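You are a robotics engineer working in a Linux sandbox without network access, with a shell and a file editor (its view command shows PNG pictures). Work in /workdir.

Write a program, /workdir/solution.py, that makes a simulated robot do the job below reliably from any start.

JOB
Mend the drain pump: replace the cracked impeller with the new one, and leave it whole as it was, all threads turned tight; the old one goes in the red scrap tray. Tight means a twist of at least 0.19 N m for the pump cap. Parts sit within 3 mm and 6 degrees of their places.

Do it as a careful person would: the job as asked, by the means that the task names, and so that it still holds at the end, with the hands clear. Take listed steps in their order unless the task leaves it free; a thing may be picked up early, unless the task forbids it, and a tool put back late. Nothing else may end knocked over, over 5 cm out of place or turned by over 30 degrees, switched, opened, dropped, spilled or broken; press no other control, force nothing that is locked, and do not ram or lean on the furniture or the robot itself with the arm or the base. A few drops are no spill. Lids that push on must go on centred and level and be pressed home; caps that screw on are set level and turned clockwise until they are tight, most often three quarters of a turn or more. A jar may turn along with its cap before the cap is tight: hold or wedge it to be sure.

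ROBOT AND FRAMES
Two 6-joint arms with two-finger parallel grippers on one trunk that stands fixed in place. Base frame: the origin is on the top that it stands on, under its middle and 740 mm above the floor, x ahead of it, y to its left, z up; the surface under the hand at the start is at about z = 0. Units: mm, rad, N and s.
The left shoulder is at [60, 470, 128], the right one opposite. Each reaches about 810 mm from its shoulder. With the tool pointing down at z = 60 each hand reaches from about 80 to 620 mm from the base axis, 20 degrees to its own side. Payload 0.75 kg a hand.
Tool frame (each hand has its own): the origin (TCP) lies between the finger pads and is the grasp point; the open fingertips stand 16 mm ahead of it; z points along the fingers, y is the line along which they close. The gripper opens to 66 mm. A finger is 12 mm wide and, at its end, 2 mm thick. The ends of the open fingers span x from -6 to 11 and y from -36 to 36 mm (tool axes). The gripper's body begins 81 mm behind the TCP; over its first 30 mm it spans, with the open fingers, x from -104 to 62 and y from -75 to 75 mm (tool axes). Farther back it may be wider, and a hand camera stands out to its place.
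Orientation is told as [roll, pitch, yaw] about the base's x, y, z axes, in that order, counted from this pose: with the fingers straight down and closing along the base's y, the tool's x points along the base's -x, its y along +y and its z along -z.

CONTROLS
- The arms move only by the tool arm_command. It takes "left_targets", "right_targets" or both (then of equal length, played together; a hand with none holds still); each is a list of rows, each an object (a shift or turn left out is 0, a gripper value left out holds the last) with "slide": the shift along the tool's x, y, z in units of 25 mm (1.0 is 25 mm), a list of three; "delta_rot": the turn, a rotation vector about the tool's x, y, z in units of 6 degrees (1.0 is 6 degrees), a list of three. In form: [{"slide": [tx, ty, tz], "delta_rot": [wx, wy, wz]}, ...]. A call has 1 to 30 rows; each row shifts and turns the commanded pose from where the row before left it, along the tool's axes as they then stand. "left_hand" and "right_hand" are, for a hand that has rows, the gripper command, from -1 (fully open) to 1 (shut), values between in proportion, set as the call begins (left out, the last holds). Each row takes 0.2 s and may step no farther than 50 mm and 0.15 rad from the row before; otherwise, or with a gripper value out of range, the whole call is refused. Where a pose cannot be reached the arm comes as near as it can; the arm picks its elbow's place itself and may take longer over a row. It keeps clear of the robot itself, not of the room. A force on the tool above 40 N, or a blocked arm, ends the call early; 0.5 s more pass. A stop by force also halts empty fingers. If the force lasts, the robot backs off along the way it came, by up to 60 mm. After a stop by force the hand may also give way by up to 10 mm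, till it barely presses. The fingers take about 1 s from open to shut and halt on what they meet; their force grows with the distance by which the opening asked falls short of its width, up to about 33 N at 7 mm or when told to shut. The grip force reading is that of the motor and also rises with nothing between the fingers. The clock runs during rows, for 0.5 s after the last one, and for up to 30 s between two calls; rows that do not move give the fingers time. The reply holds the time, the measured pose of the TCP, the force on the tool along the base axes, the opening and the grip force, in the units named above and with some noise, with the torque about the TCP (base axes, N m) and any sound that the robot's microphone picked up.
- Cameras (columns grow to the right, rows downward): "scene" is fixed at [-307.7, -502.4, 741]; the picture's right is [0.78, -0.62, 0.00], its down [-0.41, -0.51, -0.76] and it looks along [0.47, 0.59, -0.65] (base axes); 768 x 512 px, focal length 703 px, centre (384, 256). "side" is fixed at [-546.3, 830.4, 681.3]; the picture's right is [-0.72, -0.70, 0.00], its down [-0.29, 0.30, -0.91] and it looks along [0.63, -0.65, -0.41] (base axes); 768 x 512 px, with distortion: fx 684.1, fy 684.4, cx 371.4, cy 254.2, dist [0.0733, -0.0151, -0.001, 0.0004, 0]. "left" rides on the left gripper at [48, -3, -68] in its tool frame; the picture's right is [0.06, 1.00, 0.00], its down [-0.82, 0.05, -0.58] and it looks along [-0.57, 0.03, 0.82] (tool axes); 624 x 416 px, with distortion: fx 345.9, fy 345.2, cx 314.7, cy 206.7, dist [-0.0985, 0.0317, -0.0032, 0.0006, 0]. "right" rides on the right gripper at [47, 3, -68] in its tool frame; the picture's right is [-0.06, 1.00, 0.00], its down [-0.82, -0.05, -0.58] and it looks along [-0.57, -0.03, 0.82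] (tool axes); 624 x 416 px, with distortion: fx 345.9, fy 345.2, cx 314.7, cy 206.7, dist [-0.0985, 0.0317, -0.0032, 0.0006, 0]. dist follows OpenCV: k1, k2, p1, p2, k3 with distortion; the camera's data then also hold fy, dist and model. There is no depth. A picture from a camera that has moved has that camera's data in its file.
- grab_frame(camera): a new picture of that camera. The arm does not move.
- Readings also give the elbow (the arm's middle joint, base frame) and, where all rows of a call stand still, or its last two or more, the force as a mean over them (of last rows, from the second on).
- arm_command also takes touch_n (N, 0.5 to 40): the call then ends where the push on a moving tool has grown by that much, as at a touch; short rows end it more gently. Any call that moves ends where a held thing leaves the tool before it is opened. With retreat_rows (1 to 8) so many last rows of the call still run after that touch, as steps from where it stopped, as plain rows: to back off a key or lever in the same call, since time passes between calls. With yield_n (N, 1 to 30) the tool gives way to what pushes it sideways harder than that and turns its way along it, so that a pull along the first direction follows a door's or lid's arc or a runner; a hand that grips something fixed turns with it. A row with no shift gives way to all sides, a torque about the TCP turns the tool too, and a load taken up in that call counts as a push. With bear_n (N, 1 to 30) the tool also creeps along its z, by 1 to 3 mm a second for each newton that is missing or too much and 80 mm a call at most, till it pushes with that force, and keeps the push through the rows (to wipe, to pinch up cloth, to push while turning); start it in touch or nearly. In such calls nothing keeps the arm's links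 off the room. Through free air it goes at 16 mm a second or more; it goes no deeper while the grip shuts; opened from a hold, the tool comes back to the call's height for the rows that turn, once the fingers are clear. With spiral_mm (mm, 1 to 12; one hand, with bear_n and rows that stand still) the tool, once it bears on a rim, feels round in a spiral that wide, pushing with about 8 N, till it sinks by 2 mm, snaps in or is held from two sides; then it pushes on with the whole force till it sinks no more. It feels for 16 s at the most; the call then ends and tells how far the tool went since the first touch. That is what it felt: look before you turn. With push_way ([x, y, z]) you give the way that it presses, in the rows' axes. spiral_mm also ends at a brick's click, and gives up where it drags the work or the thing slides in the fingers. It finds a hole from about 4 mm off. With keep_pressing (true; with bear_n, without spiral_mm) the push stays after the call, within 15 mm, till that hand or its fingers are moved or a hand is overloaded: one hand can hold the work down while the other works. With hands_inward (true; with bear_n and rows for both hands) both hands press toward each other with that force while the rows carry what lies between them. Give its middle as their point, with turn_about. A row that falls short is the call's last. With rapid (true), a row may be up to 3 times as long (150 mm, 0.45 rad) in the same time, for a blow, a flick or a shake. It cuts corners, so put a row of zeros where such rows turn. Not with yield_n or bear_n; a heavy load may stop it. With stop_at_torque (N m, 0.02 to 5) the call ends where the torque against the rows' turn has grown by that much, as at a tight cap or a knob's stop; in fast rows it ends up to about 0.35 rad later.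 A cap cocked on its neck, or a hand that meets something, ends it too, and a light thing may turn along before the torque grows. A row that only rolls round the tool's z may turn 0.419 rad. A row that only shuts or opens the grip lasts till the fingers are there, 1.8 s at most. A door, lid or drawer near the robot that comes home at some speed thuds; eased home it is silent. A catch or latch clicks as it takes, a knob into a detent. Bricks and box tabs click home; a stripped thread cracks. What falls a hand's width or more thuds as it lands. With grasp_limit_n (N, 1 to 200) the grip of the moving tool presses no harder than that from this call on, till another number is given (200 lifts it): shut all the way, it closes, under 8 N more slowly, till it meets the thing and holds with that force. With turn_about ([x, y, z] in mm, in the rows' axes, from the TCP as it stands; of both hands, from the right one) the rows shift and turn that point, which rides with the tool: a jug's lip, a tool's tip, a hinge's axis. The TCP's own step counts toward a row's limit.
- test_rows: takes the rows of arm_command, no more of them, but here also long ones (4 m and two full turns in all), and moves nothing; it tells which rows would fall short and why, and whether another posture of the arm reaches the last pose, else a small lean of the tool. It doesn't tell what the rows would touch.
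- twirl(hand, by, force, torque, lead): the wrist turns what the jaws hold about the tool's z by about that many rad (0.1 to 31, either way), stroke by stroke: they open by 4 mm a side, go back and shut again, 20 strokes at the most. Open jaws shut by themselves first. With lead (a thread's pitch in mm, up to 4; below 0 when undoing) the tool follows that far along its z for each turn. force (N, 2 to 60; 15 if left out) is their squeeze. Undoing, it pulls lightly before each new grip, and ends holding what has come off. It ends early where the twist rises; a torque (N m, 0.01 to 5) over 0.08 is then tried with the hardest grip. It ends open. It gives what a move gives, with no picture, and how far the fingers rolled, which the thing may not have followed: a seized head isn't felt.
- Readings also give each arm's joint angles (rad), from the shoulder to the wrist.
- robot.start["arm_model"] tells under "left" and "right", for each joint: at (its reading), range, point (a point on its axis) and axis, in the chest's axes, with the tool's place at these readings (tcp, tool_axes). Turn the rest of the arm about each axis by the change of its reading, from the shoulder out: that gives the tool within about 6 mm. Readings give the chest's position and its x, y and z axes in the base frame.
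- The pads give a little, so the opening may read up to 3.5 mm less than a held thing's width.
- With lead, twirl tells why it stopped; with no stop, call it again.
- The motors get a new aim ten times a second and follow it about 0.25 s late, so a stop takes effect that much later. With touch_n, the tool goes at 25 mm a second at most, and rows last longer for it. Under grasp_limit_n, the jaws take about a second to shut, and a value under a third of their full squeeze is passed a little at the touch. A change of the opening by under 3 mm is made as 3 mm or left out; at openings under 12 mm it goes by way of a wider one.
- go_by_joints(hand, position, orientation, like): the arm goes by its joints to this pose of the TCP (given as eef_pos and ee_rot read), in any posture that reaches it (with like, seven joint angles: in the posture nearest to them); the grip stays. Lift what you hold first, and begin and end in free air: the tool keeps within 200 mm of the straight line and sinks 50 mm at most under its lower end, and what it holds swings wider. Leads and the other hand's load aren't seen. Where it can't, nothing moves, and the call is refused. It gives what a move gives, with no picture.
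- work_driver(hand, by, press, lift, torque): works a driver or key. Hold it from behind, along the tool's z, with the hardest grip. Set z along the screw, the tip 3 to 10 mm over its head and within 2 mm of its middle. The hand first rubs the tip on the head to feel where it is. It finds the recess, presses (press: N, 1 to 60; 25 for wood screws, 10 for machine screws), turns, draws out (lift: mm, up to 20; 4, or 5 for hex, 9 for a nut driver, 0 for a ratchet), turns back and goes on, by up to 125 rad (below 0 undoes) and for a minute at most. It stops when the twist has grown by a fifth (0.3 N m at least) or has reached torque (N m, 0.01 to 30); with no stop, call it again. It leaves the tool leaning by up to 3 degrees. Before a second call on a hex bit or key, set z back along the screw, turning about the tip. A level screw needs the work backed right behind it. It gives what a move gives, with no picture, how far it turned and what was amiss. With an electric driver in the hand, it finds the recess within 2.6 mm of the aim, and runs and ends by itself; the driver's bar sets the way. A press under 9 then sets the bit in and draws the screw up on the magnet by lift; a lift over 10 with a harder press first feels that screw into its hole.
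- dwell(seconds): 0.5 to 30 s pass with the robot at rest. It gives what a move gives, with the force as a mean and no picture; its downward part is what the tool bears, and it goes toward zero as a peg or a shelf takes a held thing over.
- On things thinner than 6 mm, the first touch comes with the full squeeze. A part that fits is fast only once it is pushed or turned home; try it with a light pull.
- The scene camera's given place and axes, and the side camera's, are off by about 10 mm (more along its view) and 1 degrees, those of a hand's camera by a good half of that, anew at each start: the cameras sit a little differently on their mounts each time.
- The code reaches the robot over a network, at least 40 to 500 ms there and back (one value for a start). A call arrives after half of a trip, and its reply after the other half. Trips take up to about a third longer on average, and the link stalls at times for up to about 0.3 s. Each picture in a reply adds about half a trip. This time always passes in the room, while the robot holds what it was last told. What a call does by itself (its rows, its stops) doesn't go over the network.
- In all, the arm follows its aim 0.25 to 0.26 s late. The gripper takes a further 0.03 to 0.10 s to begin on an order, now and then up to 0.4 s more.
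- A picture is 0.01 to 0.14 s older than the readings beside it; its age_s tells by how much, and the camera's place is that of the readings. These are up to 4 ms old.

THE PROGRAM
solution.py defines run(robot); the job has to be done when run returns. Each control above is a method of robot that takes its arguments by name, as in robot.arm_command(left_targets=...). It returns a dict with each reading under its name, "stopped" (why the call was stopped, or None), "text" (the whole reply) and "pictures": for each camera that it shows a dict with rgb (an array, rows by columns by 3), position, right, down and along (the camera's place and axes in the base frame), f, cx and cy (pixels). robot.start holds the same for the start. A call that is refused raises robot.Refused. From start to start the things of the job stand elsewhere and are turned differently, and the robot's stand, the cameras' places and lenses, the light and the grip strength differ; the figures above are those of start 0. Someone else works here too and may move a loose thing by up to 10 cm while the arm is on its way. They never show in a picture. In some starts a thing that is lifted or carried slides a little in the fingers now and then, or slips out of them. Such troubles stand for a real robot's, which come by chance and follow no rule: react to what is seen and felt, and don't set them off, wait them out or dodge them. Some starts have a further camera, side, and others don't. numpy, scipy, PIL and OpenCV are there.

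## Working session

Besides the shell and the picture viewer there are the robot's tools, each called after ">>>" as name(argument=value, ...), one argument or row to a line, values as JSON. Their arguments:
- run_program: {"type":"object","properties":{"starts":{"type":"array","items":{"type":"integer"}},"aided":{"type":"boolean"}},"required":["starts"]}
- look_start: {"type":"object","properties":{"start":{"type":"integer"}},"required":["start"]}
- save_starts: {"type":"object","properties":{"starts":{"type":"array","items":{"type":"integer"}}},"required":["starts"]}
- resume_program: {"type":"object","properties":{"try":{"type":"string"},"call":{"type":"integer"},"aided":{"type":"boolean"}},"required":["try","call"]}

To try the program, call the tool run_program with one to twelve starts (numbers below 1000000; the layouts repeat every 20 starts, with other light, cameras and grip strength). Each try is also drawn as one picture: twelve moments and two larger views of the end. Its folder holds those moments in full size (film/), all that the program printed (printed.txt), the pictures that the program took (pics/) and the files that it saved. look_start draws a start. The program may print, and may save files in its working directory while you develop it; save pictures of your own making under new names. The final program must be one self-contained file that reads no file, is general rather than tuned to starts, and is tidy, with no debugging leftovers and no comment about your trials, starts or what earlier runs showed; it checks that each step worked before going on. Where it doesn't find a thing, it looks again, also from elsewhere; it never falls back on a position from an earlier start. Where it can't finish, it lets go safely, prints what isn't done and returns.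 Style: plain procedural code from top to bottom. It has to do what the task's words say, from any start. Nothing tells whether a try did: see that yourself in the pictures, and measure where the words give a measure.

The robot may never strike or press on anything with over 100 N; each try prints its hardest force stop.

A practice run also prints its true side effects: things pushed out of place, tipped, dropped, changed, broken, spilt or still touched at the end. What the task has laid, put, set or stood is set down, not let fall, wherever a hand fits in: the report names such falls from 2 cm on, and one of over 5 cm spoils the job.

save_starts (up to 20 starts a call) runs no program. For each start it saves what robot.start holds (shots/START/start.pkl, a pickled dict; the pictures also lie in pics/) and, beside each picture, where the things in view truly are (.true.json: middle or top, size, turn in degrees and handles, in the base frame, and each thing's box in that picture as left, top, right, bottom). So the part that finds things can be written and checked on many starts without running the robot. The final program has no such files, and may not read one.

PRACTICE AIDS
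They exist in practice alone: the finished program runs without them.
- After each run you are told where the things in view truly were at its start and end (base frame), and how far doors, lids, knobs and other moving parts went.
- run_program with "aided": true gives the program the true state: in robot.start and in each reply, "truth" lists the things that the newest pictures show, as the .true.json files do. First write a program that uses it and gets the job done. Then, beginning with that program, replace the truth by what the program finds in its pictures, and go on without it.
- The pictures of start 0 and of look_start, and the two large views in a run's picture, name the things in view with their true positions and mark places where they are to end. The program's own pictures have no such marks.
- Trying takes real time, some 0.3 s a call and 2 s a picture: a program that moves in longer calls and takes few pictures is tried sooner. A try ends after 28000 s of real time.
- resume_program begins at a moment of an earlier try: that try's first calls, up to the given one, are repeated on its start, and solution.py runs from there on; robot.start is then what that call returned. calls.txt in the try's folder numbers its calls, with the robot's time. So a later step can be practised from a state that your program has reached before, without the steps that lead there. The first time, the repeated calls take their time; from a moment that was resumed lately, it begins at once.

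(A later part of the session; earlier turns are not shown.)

>>> run_program(
  starts=[15,2,3],
  aided=true,
)

```text
start 15: the program ran to its end; ended at 252 s after 152 calls; force stops 0; side effects: none; picture: runs/018_start15/film.png
truly, at the start (base frame, mm): drain pump middle [391.0, -13.0, 54.0], turned -100.0 degrees; new impeller middle [266.0, 242.0, 17.0], turned -102.0 degrees; pump cap middle [391.0, -13.0, 115.0], turned -100.0 degrees; pump scrap top [323.0, -287.0, 4.0], turned -98.0 degrees; red scrap tray middle [323.0, -287.0, 6.0], turned -98.0 degrees; green spares tray middle [316.0, 277.0, 6.0], turned -102.0 degrees; pump leaflet middle [600.0, -71.0, 133.0], turned -90.0 degrees
truly, at the end (base frame, mm): drain pump middle [373.0, 27.0, 54.0], turned -87.0 degrees; new impeller middle [266.0, 242.0, 17.0], turned -102.0 degrees; pump cap middle [373.0, 27.0, 117.0], turned -165.0 degrees; pump scrap top [323.0, -287.0, 4.0], turned -98.0 degrees; pump leaflet middle [600.0, -71.0, 133.0], turned -90.0 degrees; red scrap tray middle [323.0, -287.0, 6.0], turned -98.0 degrees; green spares tray middle [316.0, 277.0, 6.0], turned -102.0 degrees
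 in row 3 (left hand): the force on the tool changed by as much as was asked; the commanded pose now lies on the row's line, as far along as the tool got
[128 t=207] > take_cap_off[]
  [130 t=211] find_room['left', 'cap'] [346.22 279.95   0.  ]
  [133 t=216] find_pump['left'] (376.6 30.4 0.0 | 93.2 tilt 0.0) true(373 27 0 | -87 tilt 0) off=[ 0.04 -0.05  0.1  -1.56 -0.17  2.25]
  [133 t=216] find_in_pump['left', 'cap'] (376.6 30.4 98.8 | 54.1 tilt 0.0)true(373 27 99 | 54 tilt 0)
  [133 t=216] find_cap['left'] unscrewed 140.3
  [140 t=229] take_hold['left', 'cap', np.float64(-1.2391837689159741)] tool(376.9 31.2 135.6 | -125.8 tilt 0.2) F=[5.7, -8.2, -0.6] T=[0.07, 0.15, -0.01] op=12.9 tcp in part [ 0.78 -0.08 36.76] tilt [ 0.09 -0.13]
  [141 t=232] twist['left', np.float64(2.4783675378319483)] False tool(375.2 30.5 136.8 | 15.4 tilt 1.5) F=[4.0, -7.4, 11.4] T=[0.58, 0.12, -0.04] op=12.9
  [147 t=241] find_pump['left'] (376.9 30.3 0.0 | 93.2 tilt 0.0) true(373 27 0 | -87 tilt 0) off=[ 0.04 -0.05  0.1  -1.55 -0.17  2.25]
  [147 t=241] find_in_pump['left', 'cap'] (376.9 30.2 100.0 | -164.8 tilt 0.0)true(373 27 100 | -165 tilt 0)
  [147 t=241] find_cap['left'] unscrewed 281.4
      [150] !! ["stopped in row 3 (left hand): the force on the tool changed by as much as was asked; the commanded pose now lies on the row's line, as far along as the tool got"]
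  [150 t=249] lower['left'] RAISED Trouble("the left hand was stopped on its way down: stopped in row 3 (left hand): the force on the tool changed by as much as was asked; the commanded pose now lies on the row's line, as far along as the tool got")
  [150 t=249] take_hold['left', 'cap', np.float64(-1.2391837689159741)] RAISED Trouble("the left hand was stopped on its way down: stopped in row 3 (left hand): the force on the tool changed by as much as was asked; the commanded pose now lies on the row's line, as far along as the tool got")
[150 t=249] take_cap_off[] RAISED Trouble("the left hand was stopped on its way down: stopped in row 3 (left hand): the force on the tool changed by as much as was asked; the commanded pose now lies on the row's line, as far along as the tool got")
take cap off: the left hand was stopped on its way down: stopped in row 3 (left hand): the force on the tool changed by as much as was asked; the commanded pose now lies on the row's line, as far along as the tool got
Not done: take cap off, take strainer out, scrap old impeller, put impeller in, put strainer in, screw cap on, tidy up

start 2: the program ran to its end; ended at 691 s after 432 calls; force stops 1, the hardest at 40 N; side effects: none; picture: runs/018_start2/film.png
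truly, at the start (base frame, mm): drain pump middle [365.0, 91.0, 54.0], turned -53.0 degrees; new impeller middle [247.0, 313.0, 17.0], turned -82.0 degrees; pump cap middle [365.0, 91.0, 115.0], turned -53.0 degrees; pump scrap top [339.0, -165.0, 4.0], turned -94.0 degrees; red scrap tray middle [339.0, -165.0, 6.0], turned -94.0 degrees; green spares tray middle [283.0, 363.0, 6.0], turned -82.0 degrees; pump leaflet middle [587.0, 83.0, 133.0], turned -89.0 degrees
truly, at the end (base frame, mm): drain pump middle [365.0, 91.0, 54.0], turned -53.0 degrees; new impeller middle [365.0, 91.0, 73.0], turned -54.0 degrees; pump cap middle [365.0, 91.0, 115.0], turned -49.0 degrees; cracked impeller middle [341.0, -165.0, 17.0], turned -43.0 degrees; pump scrap top [339.0, -165.0, 4.0], turned -94.0 degrees; green spares tray middle [283.0, 363.0, 6.0], turned -82.0 degrees; red scrap tray middle [339.0, -165.0, 6.0], turned -94.0 degrees
t=618] find_pump['left'] (364.5 98.1 0.0 | 127.6 tilt 0.0) true(365 91 0 | -53 tilt 0) off=[ 0.   -0.09  0.04 -2.24  1.32 -2.15]
  [392 t=618] find_in_pump['left', 'cap'] (364.7 97.8 100.6 | -76.5 tilt 0.0)true(365 91 101 | -78 tilt 0)
  [392 t=618] find_cap['left'] unscrewed 334.7
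  [399 t=633] take_hold['left', 'cap', np.float64(1.2391837689159741)] tool(365.1 97.3 139.2 | 103.5 tilt 0.1) F=[5.9, -6.5, -0.6] T=[0.16, 0.16, 0.01] op=13.0 tcp in part [ 0.57 -0.03 38.52] tilt [ 0.13 -0.04]
  [400 t=637] twist['left', np.float64(-2.4783675378319483), 0.2]{'stop_at_torque': 0.3} False tool(365.1 97.4 137.8 | -37.9 tilt 1.4) F=[-3.0, 3.2, 3.0] T=[-0.02, 0.19, 0.03] op=13.0
  [406 t=644] find_pump['left'] (364.7 98.0 0.0 | 127.6 tilt 0.0) true(365 91 0 | -53 tilt 0) off=[ 0.   -0.09  0.04 -2.24  1.33 -2.15]
  [406 t=644] find_in_pump['left', 'cap'] (364.9 97.6 99.4 | 143.7 tilt 0.0)true(365 91 100 | 142 tilt 0)
  [406 t=644] find_cap['left'] unscrewed 194.9
  [412 t=653] take_hold['left', 'cap', np.float64(1.2391837689159741)] tool(364.8 97.5 137.0 | -35.8 tilt 0.2) F=[-5.7, 6.6, -0.5] T=[-0.32, -0.28, -0.02] op=13.0 tcp in part [ 0.05 -0.05 37.54] tilt [-0.13 -0.08]
  [413 t=656] twist['left', np.float64(-2.4783675378319483), 0.2]{'stop_at_torque': 0.3} False tool(365.3 97.4 135.6 | -177.4 tilt 0.5) F=[-0.2, 0.8, 9.7] T=[0.16, 0.35, 0.08] op=13.0
  [418 t=666] find_pump['left'] (364.9 97.6 0.0 | 127.5 tilt 0.0) true(365 91 0 | -53 tilt 0) off=[ 0.   -0.09  0.04 -2.24  1.33 -2.15]
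  [418 t=666] find_in_pump['left', 'cap'] (365.0 97.4 98.3 | 2.4 tilt 0.0)true(365 91 99 | 2 tilt 0)
  [418 t=666] find_cap['left'] unscrewed 53.8
  [424 t=676] take_hold['left', 'cap', np.float64(1.2391837689159741)] tool(364.4 97.4 133.0 | 2.5 tilt 0.2) F=[2.2, -2.8, -2.5] T=[-0.07, 0.02, 0.01] op=13.0 tcp in part [-0.63 -0.07 34.62] tilt [0.1  0.12]
      [425] !! ['stopped in row 12 (left hand): the torque grew by the amount asked; the commanded pose is now the measured one']
  [425 t=680] twist['left', np.float64(-2.4783675378319483), 0.09]{'stop_at_torque': 0.3} True tool(364.5 97.8 132.5 | -49.2 tilt 1.0) F=[3.0, -3.7, 3.1] T=[0.12, 0.18, -0.16] op=13.0
  [430 t=686] find_pump['left'] (364.7 97.9 0.0 | 127.7 tilt 0.0) true(365 91 0 | -53 tilt 0) off=[ 0.   -0.09  0.04 -2.24  1.33 -2.15]
  [430 t=686] find_in_pump['left', 'cap'] (365.0 97.7 97.8 | -47.3 tilt 0.0)true(365 91 98 | -49 tilt 0)
  [430 t=686] find_cap['left'] unscrewed 3.9
[430 t=686] > tidy_up[]
The pump is mended.

start 3: the program ran to its end; ended at 758 s after 411 calls; force stops 0; side effects: none; picture: runs/018_start3/film.png
truly, at the start (base frame, mm): drain pump middle [156.0, 1.0, 54.0], turned -70.0 degrees; new impeller middle [215.0, 206.0, 17.0], turned -80.0 degrees; pump cap middle [156.0, 1.0, 115.0], turned -70.0 degrees; pump scrap top [260.0, -230.0, 4.0], turned -93.0 degrees; red scrap tray middle [260.0, -230.0, 6.0], turned -93.0 degrees; pump leaflet middle [506.0, 64.0, 133.0], turned -81.0 degrees; green spares tray middle [249.0, 257.0, 6.0], turned -80.0 degrees
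truly, at the end (base frame, mm): drain pump middle [156.0, 1.0, 54.0], turned -70.0 degrees; new impeller middle [156.0, 1.0, 73.0], turned -70.0 degrees; pump cap middle [156.0, 1.0, 115.0], turned -65.0 degrees; cracked impeller middle [259.0, -230.0, 17.0], turned -141.0 degrees; pump scrap top [260.0, -230.0, 4.0], turned -93.0 degrees; green spares tray middle [249.0, 257.0, 6.0], turned -80.0 degrees; red scrap tray middle [260.0, -230.0, 6.0], turned -93.0 degrees; blue tape gun middle [61.0, 694.0, 29.0], turned 10.0 degrees
 op=13.0
  [367 t=670] find_pump['left'] (159.8 4.2 0.0 | 110.5 tilt 0.0) true(156 1 0 | -70 tilt 0) off=[-0.02  0.22 -0.02 -2.09  0.56 -2.22]
  [367 t=670] find_in_pump['left', 'cap'] (159.9 4.0 100.4 | -92.5 tilt 0.0)true(156 1 101 | -94 tilt 0)
  [367 t=670] find_cap['left'] unscrewed 336.4
  [374 t=682] take_hold['left', 'cap', np.float64(1.2391837689159741)] tool(159.8 3.3 136.3 | -92.2 tilt 0.4) F=[0.1, -0.8, 6.9] T=[0.13, 0.02, 0.0] op=13.0 tcp in part [ 0.7  -0.17 35.91] tilt [-0.31  0.28]
  [375 t=685] twist['left', np.float64(-2.4783675378319483), 0.2]{'stop_at_torque': 0.3} False tool(159.7 4.5 135.2 | 126.4 tilt 0.6) F=[-1.1, 10.5, 8.4] T=[-0.28, 0.04, 0.05] op=13.0
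  [380 t=696] find_pump['left'] (160.5 4.3 0.0 | 110.6 tilt 0.0) true(156 1 0 | -70 tilt 0) off=[-0.02  0.22 -0.02 -2.09  0.55 -2.22]
  [380 t=696] find_in_pump['left', 'cap'] (160.4 4.1 99.5 | 130.0 tilt 0.0)true(156 1 100 | 129 tilt 0)
  [380 t=696] find_cap['left'] unscrewed 198.9
  [388 t=711] take_hold['left', 'cap', np.float64(1.2391837689159741)] tool(159.7 4.6 134.7 | -50.1 tilt 0.4) F=[-0.4, -1.3, 4.9] T=[0.06, -0.04, 0.01] op=13.0 tcp in part [ 0.87 -0.09 35.3 ] tilt [ 0.42 -0.14]
  [389 t=715] twist['left', np.float64(-2.4783675378319483), 0.2]{'stop_at_torque': 0.3} False tool(160.8 3.8 133.1 | 168.3 tilt 0.4) F=[1.6, -5.3, 14.3] T=[0.43, 0.15, 0.02] op=13.0
  [394 t=725] find_pump['left'] (160.1 4.3 0.0 | 110.6 tilt 0.0) true(156 1 0 | -70 tilt 0) off=[-0.02  0.23 -0.02 -2.09  0.55 -2.22]
  [394 t=725] find_in_pump['left', 'cap'] (160.2 4.0 97.9 | -10.5 tilt 0.0)true(156 1 99 | -12 tilt 0)
  [394 t=725] find_cap['left'] unscrewed 58.4
  [402 t=740] take_hold['left', 'cap', np.float64(1.2391837689159741)] tool(160.0 3.9 136.9 | -10.5 tilt 0.3) F=[-0.1, 1.1, -1.5] T=[-0.12, 0.04, 0.01] op=13.0 tcp in part [-0.2   0.11 38.92] tilt [-0.2  -0.16]
      [403] !! ['stopped in row 12 (left hand): the torque grew by the amount asked; the commanded pose is now the measured one']
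  [403 t=744] twist['left', np.float64(-2.4783675378319483), 0.09]{'stop_at_torque': 0.3} True tool(160.0 4.1 136.4 | -65.3 tilt 1.4) F=[2.4, -5.6, 4.9] T=[0.21, -0.01, -0.13] op=13.0
  [409 t=752] find_pump['left'] (160.5 4.7 0.0 | 110.6 tilt 0.0) true(156 1 0 | -70 tilt 0) off=[-0.02  0.23 -0.01 -2.09  0.55 -2.22]
  [409 t=752] find_in_pump['left', 'cap'] (160.4 4.3 97.6 | -63.2 tilt 0.0)true(156 1 98 | -65 tilt 0)
  [409 t=752] find_cap['left'] unscrewed 5.6
[409 t=752] > tidy_up[]
The pump is mended.
```

```bash
cd /workdir; grep -v RAISED runs/018_start15/printed.txt | cut -c1-230 | head -90
```

```text
[0 t=0] > look_around[]
[5 t=6] > get_ready[]
  [7 t=10] calibrate_mount['left'] True [ 45.7   -5.29 -65.61]
  [10 t=15] find_pump['left'] (393.5 -10.8 0.0 | 77.9 tilt 0.0) true(391 -13 0 | -100 tilt 0) off=[ 0.   -0.01 -0.01 -1.53 -0.1   0.07]
  [20 t=30] calibrate_arm['left'] (395.4 -9.3 0.0 | 80.1 tilt 0.0) true(391 -13 0 | -100 tilt 0) off=[ 0.04 -0.05  0.14 -1.55 -0.17  2.25]
  [24 t=36] find_tray['green tray', 'left'] (320.0 280.0 0.0 | 80.0 tilt 0.0)true(316 277 0 | -102 tilt 0)
  [30 t=42] find_outside['left', 'new impeller'] (267.6 244.1 3.4 | -11.2 tilt 0.0)true(266 242 4 | -102 tilt 0)
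[31 t=45] > take_cap_off[]
  [31 t=45] > drag_pump['left']
    [34 t=49] find_pump['left'] (395.3 -9.1 0.0 | 80.0 tilt 0.0) true(391 -13 0 | -100 tilt 0) off=[ 0.04 -0.06  0.15 -1.56 -0.18  2.25]
    [46 t=70] fit_pump[] NONE
    [48 t=73] fit_pump[] NONE
    [50 t=77] fit_pump[] NONE
    [53 t=80] find_pump['left'] (381.3 22.5 0.0 | 88.9 tilt 0.0) true(377 19 0 | -92 tilt 0) off=[ 0.04 -0.05  0.12 -1.55 -0.17  2.24]
    [65 t=100] find_pump['left'] (377.8 28.3 0.0 | 91.5 tilt 0.0) true(374 25 0 | -89 tilt 0) off=[ 0.04 -0.05  0.1  -1.55 -0.17  2.24]
    [76 t=118] find_pump['left'] (377.5 29.0 0.0 | 92.3 tilt 0.0) true(374 26 0 | -88 tilt 0) off=[ 0.04 -0.05  0.08 -1.55 -0.16  2.24]
take cap off: the pump does not slide
[85 t=134] > take_cap_off[]
  [87 t=137] find_room['left', 'cap'] [347.51 279.04   0.  ]
  [90 t=141] find_pump['left'] (376.5 30.5 0.0 | 93.3 tilt 0.0) true(373 27 0 | -87 tilt 0) off=[ 0.04 -0.05  0.09 -1.56 -0.16  2.24]
  [90 t=141] find_in_pump['left', 'cap'] (376.5 30.5 98.1 | -86.2 tilt 0.0)true(373 27 98 | -87 tilt 0)
  [90 t=141] find_cap['left'] unscrewed 0.0
      [94] !! ["stopped in row 3 (left hand): the force on the tool changed by as much as was asked; the commanded pose now lies on the row's line, as far along as the tool got"]
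take cap off: the left hand was stopped on its way down: stopped in row 3 (left hand): the force on the tool changed by as much as was asked; the commanded pose now lies on the row's line, as far along as the tool got
[95 t=150] > take_cap_off[]
  [98 t=154] find_room['left', 'cap'] [346.47 280.54   0.  ]
  [101 t=159] find_pump['left'] (376.8 30.5 0.0 | 93.2 tilt 0.0) true(373 27 0 | -87 tilt 0) off=[ 0.04 -0.05  0.09 -1.55 -0.16  2.24]
  [101 t=159] find_in_pump['left', 'cap'] (376.8 30.5 97.9 | -86.9 tilt 0.0)true(373 27 98 | -87 tilt 0)
  [101 t=159] find_cap['left'] unscrewed -0.7
      [104] !! ["stopped in row 3 (left hand): the force on the tool changed by as much as was asked; the commanded pose now lies on the row's line, as far along as the tool got"]
take cap off: the left hand was stopped on its way down: stopped in row 3 (left hand): the force on the tool changed by as much as was asked; the commanded pose now lies on the row's line, as far along as the tool got
[105 t=166] > take_cap_off[]
  [107 t=169] find_room['left', 'cap'] [346.75 280.5    0.  ]
  [110 t=174] find_pump['left'] (376.6 30.3 0.0 | 93.2 tilt 0.0) true(373 27 0 | -87 tilt 0) off=[ 0.04 -0.05  0.09 -1.56 -0.17  2.25]
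  [110 t=174] find_in_pump['left', 'cap'] (376.6 30.3 98.0 | -86.9 tilt 0.0)true(373 27 98 | -87 tilt 0)
  [110 t=174] find_cap['left'] unscrewed -0.7
  [116 t=184] take_hold['left', 'cap', np.float64(-1.2391837689159741)] tool(376.5 30.2 134.4 | -87.0 tilt 0.2) F=[10.0, -15.7, 2.4] T=[0.29, 0.08, 0.01] op=12.9 tcp in part [ 0.05  0.09 36.43] tilt [-0.12 -0.15]
  [117 t=187] twist['left', np.float64(2.4783675378319483)] False tool(376.3 30.7 135.4 | 54.2 tilt 1.8) F=[1.5, -2.1, 7.7] T=[0.33, 0.02, -0.04] op=12.9
  [123 t=198] find_pump['left'] (376.2 30.0 0.0 | 93.3 tilt 0.0) true(373 27 0 | -87 tilt 0) off=[ 0.04 -0.05  0.1  -1.56 -0.17  2.25]
  [123 t=198] find_in_pump['left', 'cap'] (376.4 30.0 98.9 | 54.2 tilt 0.0)true(373 27 99 | 54 tilt 0)
  [123 t=198] find_cap['left'] unscrewed 140.3
      [127] !! ["stopped in row 3 (left hand): the force on the tool changed by as much as was asked; the commanded pose now lies on the row's line, as far along as the tool got"]
take cap off: the left hand was stopped on its way down: stopped in row 3 (left hand): the force on the tool changed by as much as was asked; the commanded pose now lies on the row's line, as far along as the tool got
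[128 t=207] > take_cap_off[]
  [130 t=211] find_room['left', 'cap'] [346.22 279.95   0.  ]
  [133 t=216] find_pump['left'] (376.6 30.4 0.0 | 93.2 tilt 0.0) true(373 27 0 | -87 tilt 0) off=[ 0.04 -0.05  0.1  -1.56 -0.17  2.25]
  [133 t=216] find_in_pump['left', 'cap'] (376.6 30.4 98.8 | 54.1 tilt 0.0)true(373 27 99 | 54 tilt 0)
  [133 t=216] find_cap['left'] unscrewed 140.3
  [140 t=229] take_hold['left', 'cap', np.float64(-1.2391837689159741)] tool(376.9 31.2 135.6 | -125.8 tilt 0.2) F=[5.7, -8.2, -0.6] T=[0.07, 0.15, -0.01] op=12.9 tcp in part [ 0.78 -0.08 36.76] tilt [ 0.09 -0.13]
  [141 t=232] twist['left', np.float64(2.4783675378319483)] False tool(375.2 30.5 136.8 | 15.4 tilt 1.5) F=[4.0, -7.4, 11.4] T=[0.58, 0.12, -0.04] op=12.9
  [147 t=241] find_pump['left'] (376.9 30.3 0.0 | 93.2 tilt 0.0) true(373 27 0 | -87 tilt 0) off=[ 0.04 -0.05  0.1  -1.55 -0.17  2.25]
  [147 t=241] find_in_pump['left', 'cap'] (376.9 30.2 100.0 | -164.8 tilt 0.0)true(373 27 100 | -165 tilt 0)
  [147 t=241] find_cap['left'] unscrewed 281.4
      [150] !! ["stopped in row 3 (left hand): the force on the tool changed by as much as was asked; the commanded pose now lies on the row's line, as far along as the tool got"]
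take cap off: the left hand was stopped on its way down: stopped in row 3 (left hand): the force on the tool changed by as much as was asked; the commanded pose now lies on the row's line, as far along as the tool got
Not done: take cap off, take strainer out, scrap old impeller, put impeller in, put strainer in, screw cap on, tidy up
```

```bash
cd /workdir; grep -v -e find_cap -e "find_pump" runs/018_start2/printed.txt | cut -c1-230 | head -120
```

```text
[0 t=0] > look_around[]
[5 t=6] > get_ready[]
  [7 t=10] calibrate_mount['left'] True [ 53.35  -3.9  -67.4 ]
  [20 t=30] calibrate_arm['left'] (365.3 97.2 0.0 | 127.7 tilt 0.0) true(365 91 0 | -53 tilt 0) off=[ 0.   -0.12  0.1  -2.27  1.13 -2.13]
  [24 t=35] find_tray['green tray', 'left'] (280.0 368.0 0.0 | 100.0 tilt 0.0)true(283 363 0 | -82 tilt 0)
  [30 t=42] find_outside['left', 'new impeller'] (245.4 317.0 1.9 | 8.3 tilt 0.0)true(247 313 4 | -82 tilt 0)
[31 t=45] > take_cap_off[]
  [33 t=46] find_room['left', 'cap'] [265.26 197.18   0.  ]
  [36 t=50] find_in_pump['left', 'cap'] (365.2 97.2 97.6 | -51.1 tilt 0.0)true(365 91 98 | -53 tilt 0)
  [42 t=59] take_hold['left', 'cap', np.float64(-1.2391837689159741)] tool(365.4 97.0 133.0 | -51.2 tilt 0.2) F=[4.5, -7.8, 0.9] T=[0.23, 0.07, -0.02] op=13.0 tcp in part [ 0.27  0.09 35.4 ] tilt [ 0.09 -0.14]
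  [43 t=63] twist['left', np.float64(2.4783675378319483)] False tool(365.2 97.0 133.7 | 90.1 tilt 1.3) F=[1.3, -1.1, 9.0] T=[0.34, 0.21, -0.06] op=13.0
  [49 t=74] find_in_pump['left', 'cap'] (365.6 97.0 99.4 | 92.0 tilt 0.0)true(365 91 99 | 89 tilt 0)
  [54 t=82] take_hold['left', 'cap', np.float64(-1.2391837689159741)] tool(365.4 97.3 134.0 | -88.5 tilt 0.3) F=[7.2, -8.9, 0.4] T=[0.21, 0.18, -0.04] op=13.0 tcp in part [ 0.27 -0.09 34.61] tilt [ 0.29 -0.14]
  [55 t=86] twist['left', np.float64(2.4783675378319483)] False tool(364.9 96.7 134.8 | 52.9 tilt 1.1) F=[-0.7, -1.0, 6.9] T=[0.42, 0.09, -0.08] op=13.0
  [61 t=96] find_in_pump['left', 'cap'] (365.4 97.0 100.2 | -127.0 tilt 0.0)true(365 91 100 | -128 tilt 0)
  [66 t=106] take_hold['left', 'cap', np.float64(-1.2391837689159741)] tool(365.8 97.5 134.8 | -126.5 tilt 0.2) F=[8.8, -10.9, 0.4] T=[0.14, 0.24, -0.02] op=13.0 tcp in part [-0.62  0.11 34.57] tilt [ 0.05 -0.19]
  [67 t=109] twist['left', np.float64(2.4783675378319483)] False tool(364.6 96.8 135.9 | 14.6 tilt 1.1) F=[5.2, -5.2, 12.0] T=[0.46, 0.34, -0.1] op=13.0
  [72 t=117] find_in_pump['left', 'cap'] (365.4 97.2 101.5 | 14.5 tilt 0.0)true(365 91 102 | 14 tilt 0)
  [78 t=130] take_hold['left', 'cap', np.float64(-1.2391837689159741)] tool(365.5 96.8 137.6 | -165.8 tilt 0.3) F=[0.3, -1.6, 3.2] T=[-0.05, 0.0, 0.01] op=13.0 tcp in part [-0.07  0.18 36.17] tilt [-0.13  0.29]
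  [79 t=133] twist['left', np.float64(2.4783675378319483)] False tool(365.4 97.0 138.5 | -24.5 tilt 0.6) F=[0.2, -1.3, 7.5] T=[0.08, -0.12, -0.08] op=13.0
  [84 t=139] find_in_pump['left', 'cap'] (365.5 97.6 102.6 | 157.5 tilt 0.0)true(365 91 103 | 155 tilt 0)
  [90 t=153] take_hold['left', 'cap', np.float64(-1.2391837689159741)] tool(365.3 96.9 138.8 | 157.3 tilt 0.1) F=[7.2, -9.6, 0.5] T=[0.06, 0.11, -0.02] op=13.0 tcp in part [-0.01 -0.01 36.19] tilt [-0.06  0.02]
  [91 t=156] twist['left', np.float64(2.4783675378319483)] False tool(365.2 96.9 139.6 | -61.3 tilt 1.3) F=[2.2, -2.6, 7.6] T=[0.33, 0.06, -0.06] op=13.0
  [97 t=163] find_in_pump['left', 'cap'] (365.1 97.6 103.8 | -59.9 tilt 0.0)true(365 91 104 | -62 tilt 0)
  [105 t=176] take_hold['left', 'cap', np.float64(-1.2391837689159741)] tool(365.3 97.3 138.3 | -59.7 tilt 0.4) F=[-2.4, 2.6, 3.4] T=[-0.07, -0.09, 0.0] op=13.0 tcp in part [ 0.32 -0.12 34.54] tilt [0.4 0.2]
  [106 t=179] twist['left', np.float64(2.4783675378319483)] False tool(365.3 96.6 139.4 | 81.8 tilt 0.4) F=[-0.9, 2.1, 4.8] T=[0.03, 0.19, -0.07] op=13.0
  [111 t=188] find_in_pump['left', 'cap'] (365.3 96.7 104.9 | 82.2 tilt 0.0)true(365 91 105 | 81 tilt 0)
  [116 t=198] take_hold['left', 'cap', np.float64(-1.2391837689159741)] tool(365.3 96.0 141.1 | -97.9 tilt 0.1) F=[-2.1, 2.4, 4.2] T=[-0.13, 0.02, 0.0] op=13.0 tcp in part [-0.77 -0.07 36.17] tilt [-0.03 -0.12]
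  [117 t=201] twist['left', np.float64(2.4783675378319483)] False tool(366.0 97.1 141.6 | 42.9 tilt 0.3) F=[1.1, 0.6, 13.1] T=[0.04, 0.39, -0.12] op=13.0
  [120 t=205] measure_hold['left'] tcp in part [-1.2   0.02 35.76] tilt [-0.17 -0.15] held(364.0 96.1 124.6 | -135.9 tilt 0.4)true(364 90 124 | -137 tilt 0)
  [120 t=205] > set_down['left']
    [124 t=215] press['left', 3]{'rows': 5} tool(264.8 195.2 36.0 | -53.3 tilt 0.2) F=[-0.1, -0.3, 6.4] T=[0.12, 0.09, 0.0] op=13.0 held(264.1 196.3 0.2 | 126.8 tilt 0.1)
[127 t=222] > take_strainer_out[]
  [129 t=223] find_room['left', 'strainer'] [175.24 156.71   0.  ]
  [135 t=230] find_in_pump['left', 'strainer'] (364.7 97.6 89.4 | 127.5 tilt 0.0)true(365 91 88 | -53 tilt 0)
  [135 t=230] > pick_up['left', 'strainer']
    [140 t=238] take_hold['left', 'strainer'] tool(365.5 96.5 112.4 | -52.1 tilt 0.1) F=[-1.7, 3.9, 0.6] T=[-0.27, -0.04, 0.02] op=12.5 tcp in part [-1.38 -0.04 23.06] tilt [ 0.06 -0.08]
    [142 t=240] measure_hold['left'] tcp in part [-1.22 -0.11 23.8 ] tilt [ 0.25 -0.4 ] held(364.8 97.8 138.1 | 127.5 tilt 0.5)true(365 91 137 | -53 tilt 1)
  [142 t=240] > set_down['left']
    [146 t=249] press['left', 3]{'rows': 5} tool(174.3 155.3 24.5 | -69.6 tilt 0.5) F=[0.4, -0.8, 3.7] T=[0.18, 0.14, -0.01] op=12.5 held(173.7 156.4 0.7 | 110.0 tilt 0.1)
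[150 t=256] > scrap_old_impeller[]
  [152 t=258] find_room['left', 'cracked impeller'] [264.95  -2.41   0.  ]
  [158 t=265] fit_part['cracked impeller'] NONE
  [158 t=265] find_in_pump['left', 'cracked impeller'] (364.9 97.6 60.0 | 127.4 tilt 0.0)true(365 91 60 | -53 tilt 0)
  [158 t=265] > pick_up['left', 'cracked impeller']
    [167 t=278] take_hold['left', 'cracked impeller'] tool(366.7 95.6 92.9 | -52.6 tilt 0.1) F=[6.7, -8.9, 0.3] T=[0.07, 0.09, -0.02] op=13.5 tcp in part [-2.67  0.   32.86] tilt [0.05 0.  ]
    [169 t=280] measure_hold['left'] tcp in part [-2.2  -0.08 31.5 ] tilt [-0.1  -0.17] held(364.7 100.0 129.0 | 127.6 tilt 0.6)true(365 94 128 | -53 tilt 1)
  [169 t=280] > set_down['left']
    [173 t=289] press['left', 3]{'rows': 5} tool(267.0 -7.1 32.8 | -66.9 tilt 0.3) F=[0.7, -2.1, 9.6] T=[0.41, 0.1, -0.03] op=13.5 held(266.1 -5.2 1.3 | 113.1 tilt 0.2)
  [178 t=299] calibrate_mount['right'] True [ 46.74   2.95 -69.98]
  [191 t=319] calibrate_arm['right'] (379.7 82.6 0.0 | 126.1 tilt 0.0) true(365 91 0 | -53 tilt 0) off=[-0.09  0.32  0.03 -3.42 -1.51 -4.67]
  [195 t=324] find_tray['red tray', 'right'] (352.0 -172.0 0.0 | 84.0 tilt 0.0)true(339 -165 0 | -94 tilt 0)
  [197 t=327] is_scrapped['right'] False true(264 -9 0 | -67 tilt 0)
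  [202 t=332] find_outside['right', 'cracked impeller'] (276.8 -14.4 0.6 | 21.5 tilt 0.0)true(264 -9 0 | -67 tilt 0)
  [202 t=332] > pick_up['right', 'cracked impeller']
    [209 t=343] take_hold['right', 'cracked impeller'] tool(278.5 -13.9 33.0 | 21.5 tilt 0.3) F=[-1.9, -3.4, 1.9] T=[-0.08, -0.04, 0.0] op=13.5 tcp in part [ 1.83  0.11 32.39] tilt [ 0.22 -0.19]
    [211 t=347] measure_hold['right'] tcp in part [ 1.88  0.14 32.84] tilt [-0.13 -0.26] held(278.0 -16.1 128.3 | 21.0 tilt 0.3)true(264 -10 128 | -67 tilt 0)
  [211 t=347] > set_down['right']
    [215 t=356] press['right', 3]{'rows': 5} tool(353.0 -170.9 35.7 | 45.9 tilt 0.2) F=[-0.7, -0.4, 7.3] T=[-0.16, 0.16, 0.0] op=13.5 held(351.6 -172.4 2.9 | 45.9 tilt 0.3)
  [221 t=364] find_tray['red tray', 'right'] (352.0 -172.0 0.0 | 84.0 tilt 0.0)true(339 -165 0 | -94 tilt 0)
  [223 t=367] is_scrapped['right'] True true(341 -165 4 | -43 tilt 0)
[225 t=369] > put_impeller_in[]
  [226 t=372] find_in_pump['left', 'new impeller'] Nonetrue(247 313 4 | -82 tilt 0)
  [226 t=372] is_seated['left', 'new impeller'] False true(247 313 4 | -82 tilt 0)
  [234 t=383] find_outside['left', 'new impeller'] (245.1 317.2 2.0 | 8.9 tilt 0.0)true(247 313 4 | -82 tilt 0)
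  [234 t=383] > pick_up['left', 'new impeller']
    [240 t=393] take_hold['left', 'new impeller'] tool(244.6 315.3 33.7 | -80.9 tilt 0.1) F=[2.7, -1.9, 3.1] T=[-0.08, -0.1, -0.02] op=13.8 tcp in part [-0.04 -1.79 31.69] tilt [-0.06  0.08]
    [242 t=397] measure_hold['left'] tcp in part [ 0.01 -2.23 29.14] tilt [ 0.05 -0.05] held(242.0 319.8 135.8 | 8.2 tilt 0.1)true(245 315 135 | -83 tilt 0)
  [242 t=397] > insert['left', 20]
    [246 t=403] measure_hold['left'] tcp in part [ 0.07 -2.49 28.97] tilt [ 0.21 -0.09] held(365.1 96.3 118.9 | 37.4 tilt 0.2)true(365 90 117 | -54 tilt 0)
    [258 t=419] ease_down['left'] left 1.8 tool(366.5 95.8 90.8 | -52.5 tilt 0.1) F=[2.4, -1.1, 8.3] T=[0.16, 0.18, -0.01] op=13.8 held(365.0 97.7 61.8 | 37.2 tilt 0.2)
    [259 t=421] press['left', 20] tool(366.9 95.3 90.6 | -52.8 tilt 0.6) F=[-3.4, 4.8, 22.5] T=[0.41, 0.27, -0.03] op=13.5 held(365.7 96.9 61.6 | 37.0 tilt 0.9)
      [260] !! ['stopped in row 1 (left hand): the force on the tool passed its limit at 40 N (the readings are from after the stop); the commanded pose is now the measured one']
  [267 t=432] find_in_pump['left', 'new impeller'] (365.0 96.9 59.7 | 127.0 tilt 0.0)true(365 91 60 | -54 tilt 0)
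  [267 t=432] is_seated['left', 'new impeller'] True true(365 91 60 | -54 tilt 0)
[268 t=433] > put_strainer_in[]
  [268 t=433] find_in_pump['left', 'strainer'] Nonetrue(174 152 0 | -71 tilt 0)
  [268 t=433] is_seated['left', 'strainer'] False true(174 152 0 | -71 tilt 0)
  [276 t=442] find_outside['left', 'strainer'] (174.0 156.8 -0.3 | -9.8 tilt 0.0)true(174 152 0 | -71 tilt 0)
  [276 t=442] > pick_up['left', 'strainer']
    [282 t=451] take_hold['left', 'strainer'] tool(175.6 154.6 23.1 | -69.2 tilt 0.2) F=[1.7, -6.4, 0.3] T=[0.2, 0.11, 0.07] op=12.5 tcp in part [ 1.37 -2.23 23.35] tilt [-0.21 -0.11]
    [284 t=455] measure_hold['left'] tcp in part [ 1.04 -1.85 23.03] tilt [-0.69 -0.19] held(172.2 158.3 138.7 | -9.9 tilt 1.2)true(173 153 138 | -71 tilt 1)
  [284 t=455] > insert['left', 10]
    [287 t=459] measure_hold['left'] tcp in part [ 1.37 -1.89 22.8 ] tilt [-0.58 -0.62] held(364.1 95.8 121.7 | 6.9 tilt 0.4)true(364 89 120 | -54 tilt 1)
    [304 t=479] ease_down['left'] left 1.1 tool(366.2 95.6 111.9 | -52.0 tilt 1.0) F=[0.8, -0.3, 5.7] T=[0.25, 0.05, -0.01] op=12.5 held(364.6 97.3 89.1 | 7.4 tilt 0.2)
    [305 t=482] press['left', 10] tool(366.3 95.4 111.5 | -52.0 tilt 1.2) F=[-1.4, 0.0, 11.0] T=[0.21, 0.13, 0.0] op=12.5 held(364.7 97.0 88.7 | 7.4 tilt 0.4)
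  [313 t=492] find_in_pump['left', 'strainer'] (365.1 98.3 89.3 | 127.5 tilt 0.0)true(365 91 88 | -53 tilt 0)
  [313 t=492] is_seated['left', 'strainer'] True true(365 91 88 | -53 tilt 0)
[314 t=493] > screw_cap_on[]
  [314 t=493] find_in_pump['left', 'cap'] Nonetrue(265 191 0 | 126 tilt 0)
  [322 t=501] find_outside['left', 'cap'] (263.6 196.2 -0.5 | 127.7 tilt 0.0)true(265 191 0 | 126 tilt 0)
  [322 t=501] > pick_up['left', 'cap']
    [331 t=514] take_hold['left', 'cap'] tool(264.2 195.7 36.9 | -52.6 tilt 0.4) F=[2.7, -3.9, 0.2] T=[0.13, 0.18, 0.02] op=13.0 tcp in part [-0.84  0.06 37.39] tilt [-0.36  0.08]
    [333 t=517] measure_hold['left'] tcp in part [-0.22  0.11 36.59] tilt [-0.32  0.02] held(261.8 199.5 125.1 | 128.0 tilt 0.9)true(263 194 124 | 127 tilt 1)
  [333 t=517] > insert['left', 6]
    [335 t=520] measure_hold['left'] tcp in part [-0.22  0.02 36.52] tilt [-0.33 -0.14] held(365.1 97.6 120.7 | 126.7 tilt 0.3)true(365 91 120 | 126 tilt 0)
    [342 t=528] ease_down['left'] left 1.7 tool(364.7 97.8 143.7 | -53.5 tilt 0.2) F=[0.8, 1.3, 1.4] T=[0.11, 0.1, -0.01] op=13.0 held(364.5 98.0 107.2 | 126.8 tilt 0.2)
    [343 t=531] press['left', 6] tool(365.2 97.2 142.7 | -53.6 tilt 0.5) F=[1.7, -0.5, 6.4] T=[0.17, 0.08, -0.05] op=13.0 held(365.1 97.4 106.2 | 126.8 tilt 0.1)
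  [344 t=534] twist['left', np.float64(-2.4783675378319483)]{'stop_at_torque': 0.3} False tool(365.3 97.1 141.3 | 165.6 tilt 0.5) F=[0.2, 1.5, 6.1] T=[-0.09, 0.25, 0.06] op=13.0
  [349 t=544] find_in_pump['left', 'cap'] (364.7 97.6 104.7 | -14.1 tilt 0.0)true(365 91 104 | -15 tilt 0)
  [355 t=554] take_hold['left', 'cap', np.float64(1.2391837689159741)] tool(364.6 97.5 139.6 | -13.7 tilt 0.1) F=[5.4, -6.4, -0.8] T=[0.0, 0.13, -0.01] op=13.0 tcp in part [-0.04  0.04 34.89] tilt [-0.04 -0.07]
  [356 t=557] twist['left', np.float64(-2.4783675378319483), 0.2]{'stop_at_torque': 0.3} False tool(365.4 97.4 137.9 | -155.1 tilt 1.5) F=[2.3, -3.6, 13.5] T=[0.55, 0.42, 0.05] op=13.0
  [362 t=567] find_in_pump['left', 'cap'] (364.7 97.9 103.1 | -154.4 tilt 0.0)true(365 91 103 | -156 tilt 0)
  [369 t=580] take_hold['left', 'cap', np.float64(1.2391837689159741)] tool(364.8 97.6 139.6 | 26.0 tilt 0.2) F=[4.1, -6.7, -1.7] T=[0.16, 0.26, -0.02] op=13.0 tcp in part [ 0.02 -0.04 36.53] tilt [ 0.18 -0.06]
  [370 t=583] twist['left', np.float64(-2.4783675378319483), 0.2]{'stop_at_torque': 0.3} False tool(364.8 97.6 138.1 | -115.6 tilt 1.2) F=[0.4, -2.4, 10.2] T=[0.27, 0.4, 0.01] op=13.0
  [376 t=592] find_in_pump['left', 'cap'] (364.8 97.5 101.7 | 64.4 tilt 0.0)true(365 91 102 | 64 tilt 0)
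  [385 t=608] take_hold['left', 'cap', np.float64(1.2391837689159741)] tool(364.8 97.3 139.7 | 64.4 tilt 0.2) F=[2.8, -2.4, -1.6] T=[0.13, 0.18, -0.02] op=13.0 tcp in part [-0.14  0.13 37.97] tilt [ 0.08 -0.19]
  [386 t=611] twist['left', np.float64(-2.4783675378319483), 0.2]{'stop_at_torque': 0.3} False tool(364.8 97.7 138.1 | -77.1 tilt 1.2) F=[-2.3, 2.9, 3.1] T=[-0.01, 0.37, 0.06] op=13.0
  [392 t=618] find_in_pump['left', 'cap'] (364.7 97.8 100.6 | -76.5 tilt 0.0)true(365 91 101 | -78 tilt 0)
  [399 t=633] take_hold['left', 'cap', np.float64(1.2391837689159741)] tool(365.1 97.3 139.2 | 103.5 tilt 0.1) F=[5.9, -6.5, -0.6] T=[0.16, 0.16, 0.01] op=13.0 tcp in part [ 0.57 -0.03 38.52] tilt [ 0.13 -0.04]
  [400 t=637] twist['left', np.float64(-2.4783675378319483), 0.2]{'stop_at_torque': 0.3} False tool(365.1 97.4 137.8 | -37.9 tilt 1.4) F=[-3.0, 3.2, 3.0] T=[-0.02, 0.19, 0.03] op=13.0
  [406 t=644] find_in_pump['left', 'cap'] (364.9 97.6 99.4 | 143.7 tilt 0.0)true(365 91 100 | 142 tilt 0)
  [412 t=653] take_hold['left', 'cap', np.float64(1.2391837689159741)] tool(364.8 97.5 137.0 | -35.8 tilt 0.2) F=[-5.7, 6.6, -0.5] T=[-0.32, -0.28, -0.02] op=13.0 tcp in part [ 0.05 -0.05 37.54] tilt [-0.13 -0.08]
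  [413 t=656] twist['left', np.float64(-2.4783675378319483), 0.2]{'stop_at_torque': 0.3} False tool(365.3 97.4 135.6 | -177.4 tilt 0.5) F=[-0.2, 0.8, 9.7] T=[0.16, 0.35, 0.08] op=13.0
  [418 t=666] find_in_pump['left', 'cap'] (365.0 97.4 98.3 | 2.4 tilt 0.0)true(365 91 99 | 2 tilt 0)
  [424 t=676] take_hold['left', 'cap', np.float64(1.2391837689159741)] tool(364.4 97.4 133.0 | 2.5 tilt 0.2) F=[2.2, -2.8, -2.5] T=[-0.07, 0.02, 0.01] op=13.0 tcp in part [-0.63 -0.07 34.62] tilt [0.1  0.12]
      [425] !! ['stopped in row 12 (left hand): the torque grew by the amount asked; the commanded pose is now the measured one']
  [425 t=680] twist['left', np.float64(-2.4783675378319483), 0.09]{'stop_at_torque': 0.3} True tool(364.5 97.8 132.5 | -49.2 tilt 1.0) F=[3.0, -3.7, 3.1] T=[0.12, 0.18, -0.16] op=13.0
  [430 t=686] find_in_pump['left', 'cap'] (365.0 97.7 97.8 | -47.3 tilt 0.0)true(365 91 98 | -49 tilt 0)
[430 t=686] > tidy_up[]
```

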